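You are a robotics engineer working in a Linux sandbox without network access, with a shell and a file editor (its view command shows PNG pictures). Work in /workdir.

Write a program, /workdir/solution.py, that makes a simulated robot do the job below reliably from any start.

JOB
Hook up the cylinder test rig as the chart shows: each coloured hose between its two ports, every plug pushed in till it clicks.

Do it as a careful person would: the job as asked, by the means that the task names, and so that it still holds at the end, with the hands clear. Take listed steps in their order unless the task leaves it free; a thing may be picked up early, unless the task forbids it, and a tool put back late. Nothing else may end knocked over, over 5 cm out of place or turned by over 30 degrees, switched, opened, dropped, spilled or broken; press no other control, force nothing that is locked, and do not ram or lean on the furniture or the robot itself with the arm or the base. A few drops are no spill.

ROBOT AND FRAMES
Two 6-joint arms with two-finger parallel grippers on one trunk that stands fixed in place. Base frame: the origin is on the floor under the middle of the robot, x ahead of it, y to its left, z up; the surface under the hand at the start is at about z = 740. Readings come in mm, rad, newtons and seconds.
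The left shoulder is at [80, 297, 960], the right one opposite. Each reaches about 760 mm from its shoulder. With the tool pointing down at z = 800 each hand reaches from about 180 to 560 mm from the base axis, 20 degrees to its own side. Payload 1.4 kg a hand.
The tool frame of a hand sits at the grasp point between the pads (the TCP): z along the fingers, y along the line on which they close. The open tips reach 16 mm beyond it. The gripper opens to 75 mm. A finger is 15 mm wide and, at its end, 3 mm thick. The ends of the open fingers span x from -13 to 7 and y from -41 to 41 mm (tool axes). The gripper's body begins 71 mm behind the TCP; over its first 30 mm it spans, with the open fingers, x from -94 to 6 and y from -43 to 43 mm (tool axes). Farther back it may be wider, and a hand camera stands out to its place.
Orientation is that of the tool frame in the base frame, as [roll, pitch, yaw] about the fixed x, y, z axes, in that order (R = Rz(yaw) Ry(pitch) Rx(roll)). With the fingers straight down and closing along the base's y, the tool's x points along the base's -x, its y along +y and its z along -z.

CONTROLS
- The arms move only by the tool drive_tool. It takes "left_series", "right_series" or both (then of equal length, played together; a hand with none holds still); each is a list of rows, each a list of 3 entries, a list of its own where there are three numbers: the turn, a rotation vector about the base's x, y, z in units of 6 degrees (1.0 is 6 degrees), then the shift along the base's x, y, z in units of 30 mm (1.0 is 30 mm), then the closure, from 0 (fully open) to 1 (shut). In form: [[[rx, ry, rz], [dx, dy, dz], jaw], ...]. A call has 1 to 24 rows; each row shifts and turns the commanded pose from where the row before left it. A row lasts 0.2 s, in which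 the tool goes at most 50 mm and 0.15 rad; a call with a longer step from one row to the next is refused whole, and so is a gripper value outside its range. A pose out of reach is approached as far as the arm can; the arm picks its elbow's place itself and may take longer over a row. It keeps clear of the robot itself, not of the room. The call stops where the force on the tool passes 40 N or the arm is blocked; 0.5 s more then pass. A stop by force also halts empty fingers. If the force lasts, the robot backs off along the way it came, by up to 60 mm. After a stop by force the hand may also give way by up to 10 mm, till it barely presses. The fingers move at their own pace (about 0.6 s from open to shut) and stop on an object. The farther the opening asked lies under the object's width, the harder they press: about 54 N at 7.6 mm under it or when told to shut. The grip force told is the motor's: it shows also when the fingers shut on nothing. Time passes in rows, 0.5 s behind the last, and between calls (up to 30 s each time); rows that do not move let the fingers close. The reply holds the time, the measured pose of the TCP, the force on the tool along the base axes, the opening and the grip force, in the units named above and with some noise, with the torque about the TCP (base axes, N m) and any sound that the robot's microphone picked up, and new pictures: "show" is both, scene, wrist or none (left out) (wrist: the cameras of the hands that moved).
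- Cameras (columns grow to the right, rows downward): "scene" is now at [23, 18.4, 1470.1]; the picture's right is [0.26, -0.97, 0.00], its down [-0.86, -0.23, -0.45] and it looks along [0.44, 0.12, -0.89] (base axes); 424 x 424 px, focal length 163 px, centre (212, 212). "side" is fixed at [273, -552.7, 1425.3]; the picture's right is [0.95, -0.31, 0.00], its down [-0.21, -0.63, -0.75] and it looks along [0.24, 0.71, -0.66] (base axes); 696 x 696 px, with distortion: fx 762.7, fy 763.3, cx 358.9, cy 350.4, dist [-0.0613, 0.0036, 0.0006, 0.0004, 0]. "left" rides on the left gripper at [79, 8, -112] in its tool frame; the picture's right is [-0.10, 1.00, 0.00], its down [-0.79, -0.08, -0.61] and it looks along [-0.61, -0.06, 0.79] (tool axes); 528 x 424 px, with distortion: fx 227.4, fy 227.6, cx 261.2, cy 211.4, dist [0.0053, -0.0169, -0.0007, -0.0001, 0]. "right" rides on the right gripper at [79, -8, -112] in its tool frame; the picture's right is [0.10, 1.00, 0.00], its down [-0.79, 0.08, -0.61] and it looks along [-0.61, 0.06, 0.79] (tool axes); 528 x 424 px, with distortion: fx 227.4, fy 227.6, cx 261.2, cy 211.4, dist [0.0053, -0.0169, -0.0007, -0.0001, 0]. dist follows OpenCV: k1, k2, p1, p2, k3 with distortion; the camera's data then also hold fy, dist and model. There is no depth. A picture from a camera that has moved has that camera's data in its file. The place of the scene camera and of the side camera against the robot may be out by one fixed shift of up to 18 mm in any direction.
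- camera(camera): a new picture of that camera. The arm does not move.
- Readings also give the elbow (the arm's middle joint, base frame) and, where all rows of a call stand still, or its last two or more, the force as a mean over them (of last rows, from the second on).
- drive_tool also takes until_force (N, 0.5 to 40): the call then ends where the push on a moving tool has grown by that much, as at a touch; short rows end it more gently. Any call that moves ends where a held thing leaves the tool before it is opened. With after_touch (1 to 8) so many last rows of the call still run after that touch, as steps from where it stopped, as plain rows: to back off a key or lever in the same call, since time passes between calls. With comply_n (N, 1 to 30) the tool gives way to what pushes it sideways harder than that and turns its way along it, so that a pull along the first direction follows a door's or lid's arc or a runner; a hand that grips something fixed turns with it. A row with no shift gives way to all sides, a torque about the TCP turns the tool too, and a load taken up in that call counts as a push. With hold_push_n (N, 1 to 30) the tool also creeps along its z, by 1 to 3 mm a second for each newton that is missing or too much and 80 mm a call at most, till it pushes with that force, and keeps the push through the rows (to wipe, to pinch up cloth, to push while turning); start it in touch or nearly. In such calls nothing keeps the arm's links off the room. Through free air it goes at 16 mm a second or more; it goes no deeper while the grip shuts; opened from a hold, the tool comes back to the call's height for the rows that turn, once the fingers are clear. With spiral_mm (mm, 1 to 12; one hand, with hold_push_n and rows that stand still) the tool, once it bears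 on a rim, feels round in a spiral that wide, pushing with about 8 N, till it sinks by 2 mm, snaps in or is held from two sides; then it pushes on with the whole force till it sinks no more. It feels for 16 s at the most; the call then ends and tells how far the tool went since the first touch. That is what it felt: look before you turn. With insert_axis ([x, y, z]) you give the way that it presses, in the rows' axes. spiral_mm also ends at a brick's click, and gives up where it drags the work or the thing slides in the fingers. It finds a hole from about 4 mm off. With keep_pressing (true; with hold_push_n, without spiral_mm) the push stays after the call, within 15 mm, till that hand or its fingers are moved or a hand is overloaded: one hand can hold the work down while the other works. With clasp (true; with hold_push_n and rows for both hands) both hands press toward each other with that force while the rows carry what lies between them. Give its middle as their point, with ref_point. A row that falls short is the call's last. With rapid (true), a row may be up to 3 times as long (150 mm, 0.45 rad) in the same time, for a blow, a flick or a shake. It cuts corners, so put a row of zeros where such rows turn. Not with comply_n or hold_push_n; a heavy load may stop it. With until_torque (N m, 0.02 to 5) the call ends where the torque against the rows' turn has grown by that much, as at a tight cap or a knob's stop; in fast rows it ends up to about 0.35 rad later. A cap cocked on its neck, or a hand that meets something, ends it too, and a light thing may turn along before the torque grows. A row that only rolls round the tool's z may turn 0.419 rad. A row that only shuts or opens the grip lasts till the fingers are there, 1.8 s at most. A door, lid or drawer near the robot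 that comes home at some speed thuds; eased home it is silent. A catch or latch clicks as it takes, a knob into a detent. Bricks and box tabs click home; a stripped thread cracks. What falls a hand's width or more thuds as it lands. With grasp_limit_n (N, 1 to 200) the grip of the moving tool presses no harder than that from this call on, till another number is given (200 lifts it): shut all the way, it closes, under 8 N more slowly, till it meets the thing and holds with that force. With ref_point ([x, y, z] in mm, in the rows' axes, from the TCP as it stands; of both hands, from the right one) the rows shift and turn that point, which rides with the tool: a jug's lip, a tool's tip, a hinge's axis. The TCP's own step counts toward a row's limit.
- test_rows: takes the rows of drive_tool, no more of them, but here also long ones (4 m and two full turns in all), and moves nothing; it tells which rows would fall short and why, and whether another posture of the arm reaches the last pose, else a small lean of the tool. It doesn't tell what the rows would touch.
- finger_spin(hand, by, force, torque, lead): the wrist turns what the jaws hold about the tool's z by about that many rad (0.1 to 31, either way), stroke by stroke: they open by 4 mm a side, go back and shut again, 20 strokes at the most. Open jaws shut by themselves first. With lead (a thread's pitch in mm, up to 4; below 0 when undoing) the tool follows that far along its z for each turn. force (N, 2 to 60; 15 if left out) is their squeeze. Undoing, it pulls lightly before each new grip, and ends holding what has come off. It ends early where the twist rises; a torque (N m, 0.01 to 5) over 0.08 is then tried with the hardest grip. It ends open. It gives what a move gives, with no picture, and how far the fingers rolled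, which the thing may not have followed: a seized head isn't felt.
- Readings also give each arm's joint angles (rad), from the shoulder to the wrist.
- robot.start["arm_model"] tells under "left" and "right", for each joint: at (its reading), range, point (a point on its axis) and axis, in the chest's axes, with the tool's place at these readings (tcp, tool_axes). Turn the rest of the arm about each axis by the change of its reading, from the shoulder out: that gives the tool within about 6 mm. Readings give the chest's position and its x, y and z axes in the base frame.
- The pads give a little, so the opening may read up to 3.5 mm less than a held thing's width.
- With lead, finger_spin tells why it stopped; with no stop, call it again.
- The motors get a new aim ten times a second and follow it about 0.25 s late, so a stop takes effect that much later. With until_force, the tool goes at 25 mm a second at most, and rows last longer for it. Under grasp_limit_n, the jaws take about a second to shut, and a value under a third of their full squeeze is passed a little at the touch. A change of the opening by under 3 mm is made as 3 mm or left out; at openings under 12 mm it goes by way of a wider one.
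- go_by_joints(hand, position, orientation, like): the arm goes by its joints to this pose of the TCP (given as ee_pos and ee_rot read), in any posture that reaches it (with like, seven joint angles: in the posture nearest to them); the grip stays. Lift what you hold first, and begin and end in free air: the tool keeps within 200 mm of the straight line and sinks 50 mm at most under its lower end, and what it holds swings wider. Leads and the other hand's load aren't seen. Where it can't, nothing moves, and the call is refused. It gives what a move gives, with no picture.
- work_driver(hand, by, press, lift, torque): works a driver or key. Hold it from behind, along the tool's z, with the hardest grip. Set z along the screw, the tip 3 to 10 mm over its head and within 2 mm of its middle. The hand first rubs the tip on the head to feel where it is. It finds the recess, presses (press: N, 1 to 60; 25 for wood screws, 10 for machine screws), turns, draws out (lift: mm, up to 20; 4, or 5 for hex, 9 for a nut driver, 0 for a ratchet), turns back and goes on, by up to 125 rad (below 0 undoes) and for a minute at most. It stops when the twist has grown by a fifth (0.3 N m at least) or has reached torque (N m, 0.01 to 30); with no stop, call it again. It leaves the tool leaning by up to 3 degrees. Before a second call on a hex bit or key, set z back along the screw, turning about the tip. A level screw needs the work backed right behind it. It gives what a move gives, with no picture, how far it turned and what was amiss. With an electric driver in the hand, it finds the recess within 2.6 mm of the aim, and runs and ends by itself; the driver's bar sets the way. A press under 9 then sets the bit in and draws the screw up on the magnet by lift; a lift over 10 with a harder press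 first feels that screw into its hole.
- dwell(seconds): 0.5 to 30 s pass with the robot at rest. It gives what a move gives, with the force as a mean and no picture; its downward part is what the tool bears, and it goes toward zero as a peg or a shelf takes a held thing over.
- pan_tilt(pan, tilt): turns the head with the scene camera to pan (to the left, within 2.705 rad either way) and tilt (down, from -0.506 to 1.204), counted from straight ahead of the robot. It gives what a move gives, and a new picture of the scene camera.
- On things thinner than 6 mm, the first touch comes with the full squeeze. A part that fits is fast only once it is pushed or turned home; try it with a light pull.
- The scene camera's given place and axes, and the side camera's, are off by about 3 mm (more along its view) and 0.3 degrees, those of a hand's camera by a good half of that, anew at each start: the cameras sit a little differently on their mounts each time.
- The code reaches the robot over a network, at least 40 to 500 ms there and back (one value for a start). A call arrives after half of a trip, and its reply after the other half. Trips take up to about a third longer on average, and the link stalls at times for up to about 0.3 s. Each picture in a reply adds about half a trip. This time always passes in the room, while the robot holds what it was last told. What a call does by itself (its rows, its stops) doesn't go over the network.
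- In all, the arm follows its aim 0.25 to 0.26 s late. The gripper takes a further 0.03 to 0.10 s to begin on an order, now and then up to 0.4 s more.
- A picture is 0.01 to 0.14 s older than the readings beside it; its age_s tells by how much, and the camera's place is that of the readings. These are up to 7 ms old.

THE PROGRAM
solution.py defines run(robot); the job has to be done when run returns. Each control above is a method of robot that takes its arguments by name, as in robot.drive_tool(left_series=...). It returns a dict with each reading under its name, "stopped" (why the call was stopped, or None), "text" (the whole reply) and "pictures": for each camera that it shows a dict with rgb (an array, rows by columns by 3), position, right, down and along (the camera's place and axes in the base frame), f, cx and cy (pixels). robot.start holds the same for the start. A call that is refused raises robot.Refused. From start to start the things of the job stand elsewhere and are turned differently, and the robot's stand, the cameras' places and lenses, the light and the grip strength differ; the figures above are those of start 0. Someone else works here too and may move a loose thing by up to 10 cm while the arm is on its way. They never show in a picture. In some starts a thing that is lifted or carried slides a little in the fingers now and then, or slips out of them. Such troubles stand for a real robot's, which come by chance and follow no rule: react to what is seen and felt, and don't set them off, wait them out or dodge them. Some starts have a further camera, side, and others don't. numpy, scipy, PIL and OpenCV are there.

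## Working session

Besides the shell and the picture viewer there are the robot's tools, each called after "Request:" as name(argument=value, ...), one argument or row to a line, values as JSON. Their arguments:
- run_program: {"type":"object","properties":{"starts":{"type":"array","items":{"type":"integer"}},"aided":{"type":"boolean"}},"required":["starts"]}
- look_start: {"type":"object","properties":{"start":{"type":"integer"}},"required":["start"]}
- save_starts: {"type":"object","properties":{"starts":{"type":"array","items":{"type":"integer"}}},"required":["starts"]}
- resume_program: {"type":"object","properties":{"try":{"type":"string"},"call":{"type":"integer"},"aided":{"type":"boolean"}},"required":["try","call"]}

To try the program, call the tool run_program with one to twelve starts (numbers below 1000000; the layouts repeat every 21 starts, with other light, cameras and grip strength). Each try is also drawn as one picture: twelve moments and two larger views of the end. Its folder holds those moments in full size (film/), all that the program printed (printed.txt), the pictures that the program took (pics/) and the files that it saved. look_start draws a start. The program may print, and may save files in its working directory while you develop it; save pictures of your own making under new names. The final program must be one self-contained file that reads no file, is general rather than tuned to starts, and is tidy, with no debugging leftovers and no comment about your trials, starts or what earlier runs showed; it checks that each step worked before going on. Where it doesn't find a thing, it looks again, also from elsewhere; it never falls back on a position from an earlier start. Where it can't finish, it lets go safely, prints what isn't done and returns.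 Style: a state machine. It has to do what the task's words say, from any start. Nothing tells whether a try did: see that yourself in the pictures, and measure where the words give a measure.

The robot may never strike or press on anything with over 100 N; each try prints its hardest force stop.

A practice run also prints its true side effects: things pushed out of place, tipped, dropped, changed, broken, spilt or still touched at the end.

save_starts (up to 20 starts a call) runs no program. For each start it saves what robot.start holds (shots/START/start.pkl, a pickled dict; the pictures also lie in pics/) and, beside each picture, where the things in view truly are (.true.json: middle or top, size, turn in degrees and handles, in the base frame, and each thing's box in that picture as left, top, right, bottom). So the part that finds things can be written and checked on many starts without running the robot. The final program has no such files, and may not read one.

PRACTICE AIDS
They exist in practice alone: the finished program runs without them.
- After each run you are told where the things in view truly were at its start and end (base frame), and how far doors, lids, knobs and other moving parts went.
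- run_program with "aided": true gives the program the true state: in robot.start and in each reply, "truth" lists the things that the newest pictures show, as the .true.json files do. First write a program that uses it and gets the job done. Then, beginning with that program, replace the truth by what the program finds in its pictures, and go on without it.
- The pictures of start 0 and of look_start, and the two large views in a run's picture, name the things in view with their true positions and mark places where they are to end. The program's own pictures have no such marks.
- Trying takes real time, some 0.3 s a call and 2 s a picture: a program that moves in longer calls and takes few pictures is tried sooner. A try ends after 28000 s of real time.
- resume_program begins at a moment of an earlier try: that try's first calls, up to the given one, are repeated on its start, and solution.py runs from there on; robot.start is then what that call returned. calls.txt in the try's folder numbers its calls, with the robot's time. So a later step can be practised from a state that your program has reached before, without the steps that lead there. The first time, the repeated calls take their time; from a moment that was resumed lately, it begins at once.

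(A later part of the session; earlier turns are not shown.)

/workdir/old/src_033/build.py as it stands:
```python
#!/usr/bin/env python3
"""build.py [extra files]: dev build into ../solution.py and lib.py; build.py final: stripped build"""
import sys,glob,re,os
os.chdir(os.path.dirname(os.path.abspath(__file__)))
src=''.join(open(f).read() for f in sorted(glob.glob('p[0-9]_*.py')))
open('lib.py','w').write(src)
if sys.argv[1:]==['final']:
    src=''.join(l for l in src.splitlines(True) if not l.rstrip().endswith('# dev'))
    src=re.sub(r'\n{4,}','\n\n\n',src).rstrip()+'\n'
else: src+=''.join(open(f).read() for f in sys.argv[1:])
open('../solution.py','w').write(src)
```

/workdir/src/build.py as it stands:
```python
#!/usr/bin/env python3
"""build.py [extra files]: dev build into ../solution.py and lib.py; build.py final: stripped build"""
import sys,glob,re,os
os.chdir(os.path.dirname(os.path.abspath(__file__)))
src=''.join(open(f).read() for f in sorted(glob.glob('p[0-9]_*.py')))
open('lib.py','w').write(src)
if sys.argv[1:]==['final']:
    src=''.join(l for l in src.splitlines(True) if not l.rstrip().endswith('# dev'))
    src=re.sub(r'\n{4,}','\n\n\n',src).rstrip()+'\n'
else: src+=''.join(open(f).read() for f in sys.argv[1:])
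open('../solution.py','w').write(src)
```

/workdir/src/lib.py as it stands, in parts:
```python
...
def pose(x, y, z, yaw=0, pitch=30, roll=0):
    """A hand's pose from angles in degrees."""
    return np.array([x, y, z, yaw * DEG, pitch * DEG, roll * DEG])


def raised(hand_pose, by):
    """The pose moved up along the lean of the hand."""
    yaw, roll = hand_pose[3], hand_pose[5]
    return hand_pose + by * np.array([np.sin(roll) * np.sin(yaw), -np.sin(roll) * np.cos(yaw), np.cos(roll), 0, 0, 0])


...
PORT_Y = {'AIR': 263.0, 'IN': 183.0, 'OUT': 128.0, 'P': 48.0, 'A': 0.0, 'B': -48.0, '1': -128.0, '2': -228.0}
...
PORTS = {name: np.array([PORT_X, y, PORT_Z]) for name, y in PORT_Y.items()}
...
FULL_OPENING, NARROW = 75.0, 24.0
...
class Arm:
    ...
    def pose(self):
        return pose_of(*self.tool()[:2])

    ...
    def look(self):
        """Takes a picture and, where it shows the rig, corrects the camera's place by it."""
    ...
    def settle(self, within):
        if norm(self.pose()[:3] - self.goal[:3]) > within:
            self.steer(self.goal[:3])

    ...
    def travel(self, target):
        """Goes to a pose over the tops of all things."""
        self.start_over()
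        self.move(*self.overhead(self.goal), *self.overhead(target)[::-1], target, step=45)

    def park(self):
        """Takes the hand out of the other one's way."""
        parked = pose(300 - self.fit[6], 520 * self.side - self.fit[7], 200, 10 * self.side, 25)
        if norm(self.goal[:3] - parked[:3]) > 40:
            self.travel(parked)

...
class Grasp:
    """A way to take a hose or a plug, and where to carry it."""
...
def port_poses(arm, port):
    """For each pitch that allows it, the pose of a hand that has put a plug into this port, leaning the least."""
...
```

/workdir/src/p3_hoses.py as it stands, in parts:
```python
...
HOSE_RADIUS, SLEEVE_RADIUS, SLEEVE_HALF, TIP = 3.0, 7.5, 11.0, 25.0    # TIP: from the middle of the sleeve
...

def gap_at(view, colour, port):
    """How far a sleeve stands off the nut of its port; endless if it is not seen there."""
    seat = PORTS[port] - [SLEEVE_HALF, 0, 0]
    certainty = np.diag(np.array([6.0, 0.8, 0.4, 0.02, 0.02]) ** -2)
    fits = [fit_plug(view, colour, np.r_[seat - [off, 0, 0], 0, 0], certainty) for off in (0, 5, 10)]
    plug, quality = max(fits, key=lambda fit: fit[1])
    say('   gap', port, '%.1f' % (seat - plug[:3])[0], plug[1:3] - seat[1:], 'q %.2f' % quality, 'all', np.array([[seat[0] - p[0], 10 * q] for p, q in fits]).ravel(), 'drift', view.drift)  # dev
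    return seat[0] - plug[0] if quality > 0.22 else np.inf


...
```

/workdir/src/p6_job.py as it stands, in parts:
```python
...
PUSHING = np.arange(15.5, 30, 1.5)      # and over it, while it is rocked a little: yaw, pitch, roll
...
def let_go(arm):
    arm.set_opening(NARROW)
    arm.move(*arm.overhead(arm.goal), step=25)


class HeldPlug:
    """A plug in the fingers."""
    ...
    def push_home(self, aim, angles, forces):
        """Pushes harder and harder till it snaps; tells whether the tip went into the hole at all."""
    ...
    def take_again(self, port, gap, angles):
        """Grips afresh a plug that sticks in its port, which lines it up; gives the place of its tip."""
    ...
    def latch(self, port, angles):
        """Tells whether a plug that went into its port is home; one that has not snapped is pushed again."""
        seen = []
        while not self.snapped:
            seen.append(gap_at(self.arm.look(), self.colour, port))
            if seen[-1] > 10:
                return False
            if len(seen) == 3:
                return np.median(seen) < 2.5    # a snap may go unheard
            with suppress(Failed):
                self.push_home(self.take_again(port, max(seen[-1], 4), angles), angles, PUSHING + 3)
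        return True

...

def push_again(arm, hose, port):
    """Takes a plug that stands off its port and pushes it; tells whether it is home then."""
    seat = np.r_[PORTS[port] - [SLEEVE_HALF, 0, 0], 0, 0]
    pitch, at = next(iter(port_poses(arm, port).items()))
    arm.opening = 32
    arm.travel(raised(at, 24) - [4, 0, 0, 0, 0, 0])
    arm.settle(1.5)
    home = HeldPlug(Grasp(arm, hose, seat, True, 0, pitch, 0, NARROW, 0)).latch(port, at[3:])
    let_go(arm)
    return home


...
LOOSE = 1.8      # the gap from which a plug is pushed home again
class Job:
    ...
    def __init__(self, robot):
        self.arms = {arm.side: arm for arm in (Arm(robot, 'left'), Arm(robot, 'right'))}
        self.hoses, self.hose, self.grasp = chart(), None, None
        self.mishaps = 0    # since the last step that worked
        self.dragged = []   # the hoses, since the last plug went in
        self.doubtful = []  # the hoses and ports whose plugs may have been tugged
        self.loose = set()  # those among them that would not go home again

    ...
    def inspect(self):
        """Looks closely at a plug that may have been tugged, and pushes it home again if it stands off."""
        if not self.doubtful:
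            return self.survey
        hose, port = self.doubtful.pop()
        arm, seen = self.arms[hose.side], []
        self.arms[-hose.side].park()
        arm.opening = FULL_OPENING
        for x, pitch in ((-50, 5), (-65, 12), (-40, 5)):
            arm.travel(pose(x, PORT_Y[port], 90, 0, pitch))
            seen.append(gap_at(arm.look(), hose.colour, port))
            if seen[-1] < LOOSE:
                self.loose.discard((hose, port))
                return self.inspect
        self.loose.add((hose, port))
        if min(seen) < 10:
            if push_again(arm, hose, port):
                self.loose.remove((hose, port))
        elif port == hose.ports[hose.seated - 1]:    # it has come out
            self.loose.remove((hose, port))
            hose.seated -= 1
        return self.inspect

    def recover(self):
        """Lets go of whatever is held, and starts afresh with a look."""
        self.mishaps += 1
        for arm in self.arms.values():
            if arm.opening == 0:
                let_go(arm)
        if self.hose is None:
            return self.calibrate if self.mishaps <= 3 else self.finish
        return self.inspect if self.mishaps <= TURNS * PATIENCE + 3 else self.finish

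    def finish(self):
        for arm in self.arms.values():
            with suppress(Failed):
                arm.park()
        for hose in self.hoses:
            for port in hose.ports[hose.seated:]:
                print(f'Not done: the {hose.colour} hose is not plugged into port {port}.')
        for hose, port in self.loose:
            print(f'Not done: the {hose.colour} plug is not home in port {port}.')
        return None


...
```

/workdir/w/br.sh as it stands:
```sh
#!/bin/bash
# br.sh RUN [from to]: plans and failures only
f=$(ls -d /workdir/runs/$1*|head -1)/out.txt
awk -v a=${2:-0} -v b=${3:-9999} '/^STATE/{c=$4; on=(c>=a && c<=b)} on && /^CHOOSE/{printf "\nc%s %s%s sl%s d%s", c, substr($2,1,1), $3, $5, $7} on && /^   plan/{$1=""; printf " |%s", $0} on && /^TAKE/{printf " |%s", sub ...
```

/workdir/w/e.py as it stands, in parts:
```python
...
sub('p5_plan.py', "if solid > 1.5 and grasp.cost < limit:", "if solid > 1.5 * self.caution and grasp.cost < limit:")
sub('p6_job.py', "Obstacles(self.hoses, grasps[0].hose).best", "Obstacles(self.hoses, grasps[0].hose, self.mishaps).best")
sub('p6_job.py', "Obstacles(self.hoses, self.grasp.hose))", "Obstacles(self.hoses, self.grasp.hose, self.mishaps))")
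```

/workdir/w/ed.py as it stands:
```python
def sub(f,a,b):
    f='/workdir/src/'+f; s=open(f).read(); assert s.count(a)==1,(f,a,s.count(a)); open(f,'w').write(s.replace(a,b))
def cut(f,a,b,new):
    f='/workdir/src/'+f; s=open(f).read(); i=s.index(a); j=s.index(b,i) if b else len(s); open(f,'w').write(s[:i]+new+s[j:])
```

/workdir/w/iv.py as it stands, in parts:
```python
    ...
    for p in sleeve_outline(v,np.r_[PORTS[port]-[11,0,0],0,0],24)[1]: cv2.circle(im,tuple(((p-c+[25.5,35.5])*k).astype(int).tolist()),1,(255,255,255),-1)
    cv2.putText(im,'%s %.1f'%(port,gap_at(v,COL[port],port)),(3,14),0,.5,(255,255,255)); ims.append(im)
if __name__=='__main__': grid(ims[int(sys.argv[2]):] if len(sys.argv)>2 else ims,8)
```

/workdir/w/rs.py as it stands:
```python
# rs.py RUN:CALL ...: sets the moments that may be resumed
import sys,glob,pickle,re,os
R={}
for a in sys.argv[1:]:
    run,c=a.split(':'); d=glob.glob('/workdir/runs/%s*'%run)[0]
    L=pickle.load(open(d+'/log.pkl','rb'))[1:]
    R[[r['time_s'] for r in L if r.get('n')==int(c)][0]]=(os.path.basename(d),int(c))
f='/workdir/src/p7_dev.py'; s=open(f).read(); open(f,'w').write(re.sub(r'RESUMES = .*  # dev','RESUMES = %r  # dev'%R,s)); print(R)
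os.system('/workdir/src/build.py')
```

View /workdir/w/v.png

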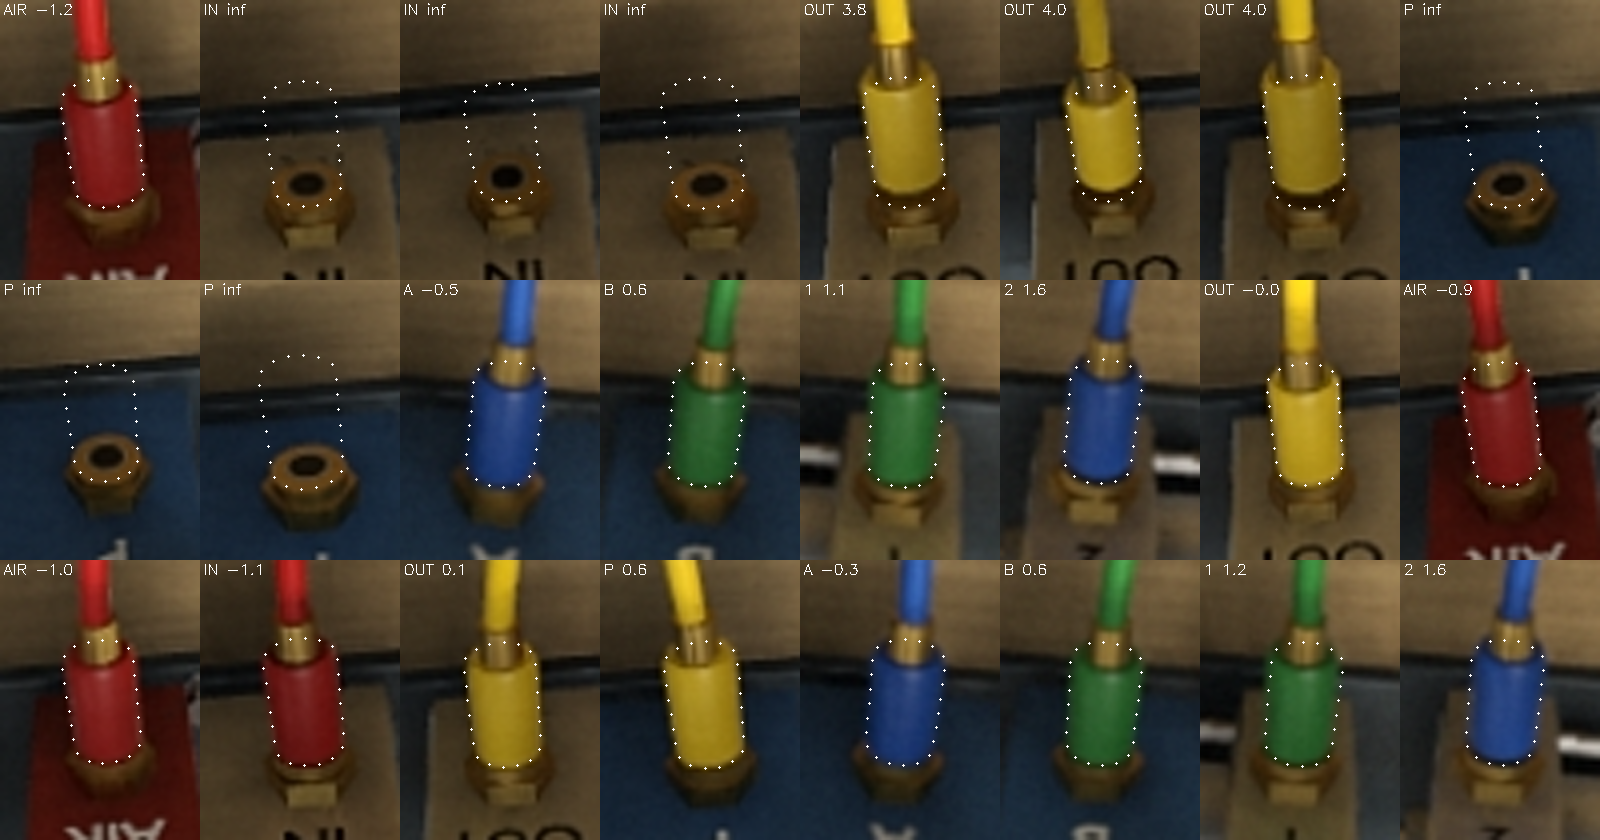

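```bash
cd /workdir/w; python3 - <<'E'
from ed import *
sub('p3_hoses.py','def gap_at(view, colour, port):','def gap_at(view, colour, port, least_quality):')
sub('p3_hoses.py','if quality > 0.22 else np.inf','if quality > least_quality else np.inf')
sub('p6_job.py',"gap_at(self.arm.look(), self.colour, port))","gap_at(self.arm.look(), self.colour, port, 0.22))")
cut('p6_job.py',"def push_again(","\n\n# ----",'''def push_again(arm, hose, port, gap):
    """Takes a plug that stands off its port, and pushes it home."""
    pitch, at = next(iter(port_poses(arm, port).items()))
    arm.opening = 32
    arm.travel(raised(at, 24) - [gap, 0, 0, 0, 0, 0])
    arm.settle(1.5)
    held = HeldPlug(Grasp(arm, hose, np.r_[PORTS[port] - [SLEEVE_HALF, 0, 0], 0, 0], True, 0, pitch, 0, NARROW, 0))
    with suppress(Failed):
        held.push_home(held.take_again(port, max(gap, 4), at[3:]), at[3:], PUSHING)
    let_go(arm)
''')
cut('p6_job.py',"        hose, port = self.doubtful.pop()","    def recover(",'''        hose, port = entry = self.doubtful.pop()
        arm, gap = self.arms[hose.side], np.inf
        self.loose.add(entry)
        self.arms[-hose.side].park()
        for x, pitch in ((-50, 5), (-65, 12), (-40, 5)):
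            if gap < 10:
                push_again(arm, hose, port, gap)
            arm.opening = FULL_OPENING
            arm.travel(pose(x, PORT_Y[port], 90, 0, pitch))
            gap = gap_at(arm.look(), hose.colour, port, 0.12)
            if gap < LOOSE:
                self.loose.remove(entry)
                return self.inspect
        if gap == np.inf and port == hose.ports[hose.seated - 1]:    # it has come out, and is plugged anew
            self.loose.remove(entry)
            hose.seated -= 1
        return self.inspect

''')
sub('p6_job.py',"# those among them that would not go home again","# those among them that were not seen home")
sub('p6_job.py',"plug is not home in port","plug is not seen to be home in port")
E
sed -i 's/COL\[port\],port))/COL[port],port,.12))/' iv.py; ../src/build.py
```

```text
(no output)
```

Request:
resume_program(
  try="034_start336008",
  call=454,
)

```text
start 336008: the program ran to its end; ended at 1203 s after 209 calls; force stops 0; side effects: none; picture: runs/042_start336008/film.png
truly, at the start (base frame, mm): red air hose middle [232.0, 107.0, 744.0]; red hose plug middle [271.0, 258.0, 747.0], turned -15.0 degrees; red hose plug middle [194.0, -44.0, 747.0], turned -19.0 degrees; yellow air hose middle [389.0, 159.0, 746.0]; yellow hose plug middle [411.0, 314.0, 747.0], turned 172.0 degrees; yellow hose plug middle [358.0, 7.0, 748.0], turned 3.0 degrees; green air hose middle [188.0, 32.0, 744.0]; green hose plug middle [208.0, 187.0, 747.0], turned -8.0 degrees; green hose plug middle [168.0, -122.0, 747.0], turned -9.0 degrees; blue air hose middle [358.0, 117.0, 744.0]; blue hose plug middle [305.0, 332.0, 747.0], turned 13.0 degrees; blue hose plug middle [412.0, -97.0, 747.0], turned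 -163.0 degrees; steel tyre middle [353.0, -320.0, 752.0], turned -90.0 degrees; teal mailer right inner wall middle [283.0, 456.0, 741.0], turned to 0.0 degrees (shut 90.0, open 0.0); teal mailer right wall top middle [283.0, 485.0, 741.0], turned to 0.0 degrees (shut 90.0, open 0.0); flanged inner race middle [298.0, -400.0, 758.0], turned -90.0 degrees
truly, at the end (base frame, mm): red air hose middle [336.0, 265.0, 778.0]; red hose plug middle [419.0, 311.0, 782.0], turned 85.0 degrees; red hose plug middle [419.0, 230.0, 782.0], turned -92.0 degrees; yellow air hose middle [335.0, 140.0, 773.0]; yellow hose plug middle [419.0, 175.0, 782.0], turned -94.0 degrees; yellow hose plug middle [419.0, 95.0, 781.0], turned 83.0 degrees; green air hose middle [334.0, -36.0, 773.0]; green hose plug middle [419.0, -1.0, 782.0], turned 92.0 degrees; green hose plug middle [419.0, -81.0, 782.0], turned 86.0 degrees; blue air hose middle [314.0, -72.0, 770.0]; blue hose plug middle [419.0, 47.0, 781.0], turned 86.0 degrees; blue hose plug middle [419.0, -181.0, 782.0], turned 90.0 degrees; teal mailer right outer wall middle [283.0, 515.0, 741.0], turned to -0.0 degrees (shut 90.0, open 0.0); teal mailer right wall top middle [283.0, 485.0, 741.0], turned to 0.0 degrees (shut 90.0, open 0.0); teal mailer right back ear middle [365.0, 520.0, 741.0], turned to 0.0 degrees (shut 90.0, open 0.0); teal mailer right inner wall middle [283.0, 456.0, 741.0], turned to 0.0 degrees (shut 90.0, open 0.0)
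truly, parts that move: teal mailer right inner wall turns from 90 (shut) to 0 (open) degrees: 0 at the start, 0 to 0 on the way, 0 at the end; teal mailer right wall top turns from 90 (shut) to 0 (open) degrees: 0 at the start, 0 to 0 on the way, 0 at the end; teal mailer right outer wall turns from 90 (shut) to 0 (open) degrees: -0 at the start, -0 to -0 on the way, -0 at the end; teal mailer right back ear turns from 90 (shut) to 0 (open) degrees: 0 at the start, 0 to 0 on the way, 0 at the end; teal mailer right front ear turns from 90 (shut) to 0 (open) degrees: -0 at the start, -0 to -0 on the way, -0 at the end
```

Request:
resume_program(
  try="034_start441020",
  call=264,
)

```text
start 441020: the program ran to its end; ended at 1080 s after 258 calls; force stops 0; side effects: none; picture: runs/043_start441020/film.png
truly, at the start (base frame, mm): red air hose middle [239.0, 44.0, 744.0]; red hose plug middle [203.0, 196.0, 747.0], turned 15.0 degrees; red hose plug middle [265.0, -109.0, 747.0], turned -171.0 degrees; yellow air hose middle [391.0, -49.0, 744.0]; yellow hose plug middle [383.0, 106.0, 747.0], turned 3.0 degrees; yellow hose plug middle [399.0, -205.0, 747.0], turned -178.0 degrees; green air hose middle [237.0, -28.0, 746.0]; green hose plug middle [230.0, 128.0, 748.0], turned 21.0 degrees; green hose plug middle [251.0, -183.0, 748.0], turned -173.0 degrees; blue air hose middle [296.0, -59.0, 744.0]; blue hose plug middle [344.0, 157.0, 747.0], turned -15.0 degrees; blue hose plug middle [248.0, -275.0, 747.0], turned -14.0 degrees; steel tyre middle [353.0, -420.0, 752.0], turned -90.0 degrees; teal mailer right inner wall middle [283.0, 356.0, 741.0], turned to 0.0 degrees (shut 90.0, open 0.0); teal mailer right wall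 top middle [283.0, 385.0, 741.0], turned to 0.0 degrees (shut 90.0, open 0.0); flanged inner race middle [298.0, -500.0, 758.0], turned -90.0 degrees
truly, at the end (base frame, mm): red air hose middle [335.0, 175.0, 774.0]; red hose plug middle [419.0, 210.0, 782.0], turned 93.0 degrees; red hose plug middle [419.0, 130.0, 782.0], turned 88.0 degrees; yellow air hose middle [337.0, 33.0, 776.0]; yellow hose plug middle [418.0, 76.0, 782.0], turned -91.0 degrees; yellow hose plug middle [419.0, -5.0, 782.0], turned -90.0 degrees; green air hose middle [336.0, -136.0, 769.0]; green hose plug middle [419.0, -101.0, 782.0], turned 91.0 degrees; green hose plug middle [418.0, -181.0, 782.0], turned -85.0 degrees; blue air hose middle [316.0, -163.0, 762.0]; blue hose plug middle [419.0, -53.0, 782.0], turned 101.0 degrees; blue hose plug middle [419.0, -281.0, 782.0], turned 14.0 degrees; flanged inner race middle [298.0, -500.0, 758.0], turned -90.0 degrees; teal mailer middle [283.0, 535.0, 741.0], turned -90.0 degrees; teal mailer back wall middle [366.0, 535.0, 741.0], turned to -0.0 degrees (shut 90.0, open 0.0); brass cage middle [398.0, -505.0, 749.0], turned -80.0 degrees
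truly, parts that move: teal mailer right inner wall turns from 90 (shut) to 0 (open) degrees: 0 at the start, 0 to 0 on the way, 0 at the end; teal mailer right wall top turns from 90 (shut) to 0 (open) degrees: 0 at the start, 0 to 0 on the way, 0 at the end; teal mailer back wall turns from 90 (shut) to 0 (open) degrees: -0 at the start, -0 to -0 on the way, -0 at the end; teal mailer front wall turns from 90 (shut) to 0 (open) degrees: 0 at the start, 0 to 0 on the way, 0 at the end; teal mailer right outer wall turns from 90 (shut) to 0 (open) degrees: -0 at the start, -0 to -0 on the way, -0 at the end; teal mailer right back ear turns from 90 (shut) to 0 (open) degrees: 0 at the start, 0 to 0 on the way, 0 at the end
```

```bash
cd /workdir/w; for r in 042 043; do ./br.sh $r; grep -E "   gap" ../runs/$r*/out.txt | sed -E 's/\[[^]]*\]//g' | awk '{printf "%s %s(%s) ",$2,$3,$5}'; echo; done
```

```text
c458 b1 sl63 d371 | plug blue [-189 103 84] cost 9 |r yaw84 r-7
c501 r0 sl50 d354 | plug red [-203 294 80] cost 0 |l yaw81 r0 SHORT
c554 r1 sl29 d287 | move red [-125 241 -159] [[-115 236 -143]] cost -11 |l yaw20 r0
c575 r1 sl46 d279 | plug red [-215 62 -116] cost 6 |l yaw-116 r-7 SHORT SHORT
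AIR 7.0(0.35) AIR 1.0(0.25) IN 10.3(0.44) IN 6.2(0.43) AIR -0.6(0.26) IN -0.6(0.64) OUT 1.1(0.54) P 1.3(0.39) A 0.1(0.70) B 0.7(0.70) 1 -0.2(0.61) 2 -0.3(0.74) 

c268 y1 sl33 d279 | move yellow [-122 108 -153] [[-118 106 -150]] cost -26 |l yaw27 r0
c289 y1 sl39 d279 | plug yellow [-238 -48 -121] cost 7 |l yaw-121 r-14
c327 b0 sl64 d402 | plug blue [-176 -302 -87] cost 0 |r yaw-88 r0
c365 b1 sl61 d386 | plug blue [-209 109 92] cost 0 |r yaw92 r0
c401 r0 sl58 d280 | plug red [-135 330 82] cost 0 |l yaw82 r0
c439 r1 sl31 d285 | move red [-181 208 -138] [[-163 182 -120]] cost -22 |l yaw-138 r0
c462 r1 sl39 d279 | plug red [-238 87 -112] cost 7 |l yaw-112 r-14
OUT 1.1(0.79) AIR -0.8(0.32) AIR -0.8(0.37) IN -1.2(0.64) OUT 0.8(0.69) P 0.6(0.66) A 0.1(0.64) B 0.4(0.68) 1 1.1(0.52) 2 -0.5(0.69) 
```

```bash
cd /workdir/w; grep -E "   try|press|SHORT|regrip|   gap (AIR|IN)" ../runs/042*/out.txt | awk '/try AIR/{on=1} on' | cut -c1-150 | head -70
```

```text
   try AIR 0 0
   press 5 depth 2.5 tip [ 3.7 -0.7 -0.1] [ 1.  32.6  0.5] F [-3.9  0.2 -2.5] rel [0. 0.]
   press 10 depth 3.2 tip [ 5.5  1.2 -0.1] [ 0.4 33.  -0. ] F [-7.7 -1.1  0.1] rel [ 0.1 -1.3]
   press 14 depth 6.4 tip [9.4 0.9 0.9] [ 0.3 33.7 -0.1] F [-10.   -0.   -3.1] rel [-0.4 -1.2]
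   press 15.5 depth 3.9 tip [10.   0.8  0.4] [-1.6 33.3 -0.1] F [-20.4  -0.6   8.4] rel [-0.5 -2.8]
   press 17.0 depth 7.0 tip [11.4  0.   1.6] [-0.8 31.7  0.1] F [-14.6   0.8  -5.7] rel [-0.8  1.5]
   press 18.5 depth 6.4 tip [11.4  0.   0.8] [ 1.2 32.8  0.1] F [-16.8   0.8  12.1] rel [-0.3 -1.4]
   press 20.0 depth 6.9 tip [12.3  1.9  1.9] [ 1.  35.6 -0. ] F [-18.1  -1.1   8.5] rel [0.  4.7]
   press 21.5 depth 5.4 tip [13.7  1.6  2.5] [-1.5 33.9 -0.3] F [-27.4  -0.9   2.7] rel [-0.5  8.9]
   press 23.0 depth 7.9 tip [15.4 -0.6  3. ] [-0.9 32.3 -0.2] F [-24.8   1.8  -4.8] rel [-1.  10.3]
  SHORT stopped in row 4 (left hand): the arm was blocked; the commanded pose is now the measured one []
   press 0 depth 11.4 tip [8.6 0.7 0.6] [ 0.6 33.7  0.1] F [  9.4  -0.3 -10.8] rel [0. 0.]
   gap AIR 7.0 [ 0.2 -0. ] q 0.35 all [6.6 3.4 7.  3.5 7.3 3.5] drift [-0.1 -0.5 -0.4]
   regrip 13.6 [0.5 0.7 0.3] F [-2.8 -0.2  1. ]
   press 5 depth 6.9 tip [0.8 0.3 0.9] [ 0.  33.4  0.3] F [-4.9 -0.3 -0.9] rel [-0.  0.]
   press 10 depth 6.6 tip [1.8 0.7 1. ] [ 0.1 33.3  0.2] F [-9.   0.1  0.2] rel [-0.2 -0.4]
   press 14 depth 7.8 tip [2.9 0.5 1.9] [ 0.  33.5  0.3] F [-8.8  0.3 -0.5] rel [-0.1 -0.4]
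   press 18.5 depth 6.3 tip [4.1 0.8 2.4] [-1.6 33.7  0. ] F [-17.7  -0.9   2.5] rel [-0.  -0.6]
   press 20.0 depth 7.9 tip [ 5.1 -0.8  2.9] [-0.8 31.9  0.1] F [-15.8   0.9  -5.4] rel [-0.5  0.6]
   press 21.5 depth 9.7 tip [ 6.1 -0.5  2.8] [ 1.3 33.5  0.4] F [-13.2   0.6   4.3] rel [ 0.  -2.1]
   press 23.0 depth 8.4 tip [6.4 1.3 3.5] [ 0.8 35.8  0.2] F [-18.4  -1.    9.6] rel [0.3 0.1]
   press 24.5 depth 9.1 tip [8.  0.9 4.2] [-1.5 34.7  0.1] F [-21.3  -0.6  -5.4] rel [-0.2  4.9]
   press 26.0 depth 13.9 tip [12.  -1.1  5. ] [-1.  32.8 -0.1] F [-18.7   0.9  -7.4] rel [-0.5  2.2] heard: snap
   press 0 depth 12.5 tip [ 6.2 -1.7  0.4] [-0.5 33.1  0.1] F [-3.8  0.7  8.7] rel [-0. -0.]
   gap AIR 1.0 [0.3 0. ] q 0.25 all [-0.8  2.4  1.   2.5  7.9  1.5] drift [0.2 1.4 0. ]
   try IN 0 0
   press 5 depth 2.1 tip [ 3.1  0.4 -0.1] [ 1.1 32.3  0.2] F [-3.1 -0.4 -1.3] rel [0. 0.]
   press 10 depth 2.8 tip [ 5.6  1.2 -0.1] [ 0.7 33.3  0. ] F [-9.2 -1.2  3.6] rel [-0.2 -0.6]
   press 14 depth 6.7 tip [9.8 1.2 1.2] [ 0.8 34.1 -0.1] F [-10.5   0.4  -1.5] rel [-0.8  1.2]
   press 15.5 depth 3.2 tip [10.2  1.3  0.3] [-1.  33.5 -0.1] F [-23.4   0.8  11.2] rel [-0.6  0.4]
   press 17.0 depth 6.8 tip [11.8  0.9  1.9] [ 0. 32.  0.] F [-16.8   2.   -5.4] rel [-0.2  6. ]
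   press 18.5 depth 6.3 tip [11.6  1.9  1. ] [ 2.  32.9  0.7] F [-17.6  -0.8   8.9] rel [0.8 3.3]
   press 20.0 depth 6.0 tip [12.4  2.4  2. ] [ 1.6 36.   0.6] F [-21.5  -2.5  11.7] rel [0.4 7.8]
  SHORT stopped in row 4 (left hand): the arm was blocked; the commanded pose is now the measured one []
   press 0 depth 6.0 tip [ 4.2 -1.9  0.2] [-0.6 33.8 -0.6] F [ 6.  -1.3 -8.5] rel [-0.  0.]
   gap IN 10.3 [0.1 0. ] q 0.44 all [-0.6  1.8 10.3  4.4 10.6  4.3] drift [-0.1  0.2 -0.9]
   try IN 0 -2
   press 5 depth -0.2 tip [1.8 1.  0.3] [-0.  33.3  0.5] F [-6.6  1.1  2.2] rel [0. 0.]
   press 10 depth 4.3 tip [6.8 2.6 2.8] [ 0.6 34.1  0.5] F [-8.6 -0.3 -1.2] rel [0.6 1.1]
   press 14 depth 5.8 tip [10.5  3.1  3. ] [ 0.8 34.   0.7] F [-15.7  -0.3   4.6] rel [0.4 0.5]
   press 15.5 depth 5.3 tip [11.6  3.5  3.1] [-0.5 33.8  0.3] F [-21.1  -0.3   9.7] rel [0.2 2.8]
   press 17.0 depth 8.5 tip [13.5  2.9  4. ] [ 0.6 32.   0.6] F [-16.5   1.7  -4. ] rel [0.1 7.6]
   press 18.5 depth 8.5 tip [13.5  3.8  3.4] [ 2.5 32.9  1.1] F [-16.8  -0.3   7.3] rel [0.9 5.6]
   press 20.0 depth 7.9 tip [14.3  4.3  4.5] [ 2.  35.9  0.7] F [-21.2  -2.6  12.6] rel [0.8 9.2]
  SHORT stopped in row 4 (left hand): the arm was blocked; the commanded pose is now the measured one []
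   press 0 depth 10.2 tip [ 8.4 -0.7  2.2] [-0.6 34.3 -0. ] F [ 6.1 -0.5 -5.8] rel [-0.  0.]
   gap IN 6.2 [-0.1  0. ] q 0.43 all [5.7 4.1 6.2 4.3 6.7 3.9] drift [-0.4  0.3  0.1]
   regrip 13.6 [ 0.3 -0.3  0.4] F [-2.4  1.2  2.6]
   press 5 depth 7.6 tip [1.1 0.8 0.8] [-0.2 33.9  0.5] F [-5.5  1.   1.6] rel [0. 0.]
   press 10 depth 7.5 tip [2.3 2.5 1.3] [ 0.4 33.6  0.8] F [-9.8  1.   0.8] rel [0.5 0.8]
   press 14 depth 8.2 tip [3.8 3.5 2.2] [ 0.5 33.6  0.8] F [-12.3   0.9  -2.5] rel [1.  1.2]
   press 18.5 depth 9.7 tip [5.2 4.  2.7] [-0.7 33.7  0.6] F [-11.9  -2.8   2. ] rel [ 1.5 -0. ]
   press 20.0 depth 9.3 tip [6.8 3.2 2.8] [ 0.1 31.6  0.6] F [-18.6   2.2  -0. ] rel [0. 1.]
   press 21.5 depth 10.8 tip [7.  4.  3.3] [ 2.7 33.8  1.3] F [-14.5  -0.9   4.8] rel [1.1 0.9]
   press 23.0 depth 10.2 tip [7.8 4.7 3.8] [ 2.  36.   0.8] F [-19.1  -2.9   8. ] rel [0.7 3.4]
   press 24.5 depth 10.4 tip [9.2 3.7 4.6] [-0.6 34.5  0.3] F [-23.1   0.5  -4. ] rel [-0.8  7.3]
   press 26.0 depth 15.4 tip [13.3  2.9  6. ] [ 0.5 33.   0.4] F [-19.9   2.8  -9.7] rel [-0.5  5.3] heard: snap
   press 0 depth 13.5 tip [6.6 1.5 0.5] [ 0.3 32.8  0.3] F [-4.1  0.2 10.2] rel [0. 0.]
   gap AIR -0.6 [0.6 0. ] q 0.26 all [-0.6  2.6 -0.4  2.5  7.4  1.6] drift [0.2 0.9 0.2]
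   gap IN -0.6 [-0.3  0. ] q 0.64 all [-0.6  6.4  0.7  4.   6.7  3.1] drift [-0.2 -1.3  0.6]
```

```bash
cd /workdir/w; python3 rs.py >/dev/null; grep -n "^RESUMES\|^UNTIL" ../src/p7_dev.py; cp -r ../src ../old/src_044
```

```text
4:RESUMES = {}  # dev
6:UNTIL = lambda job, n: n > 1100  # dev
```

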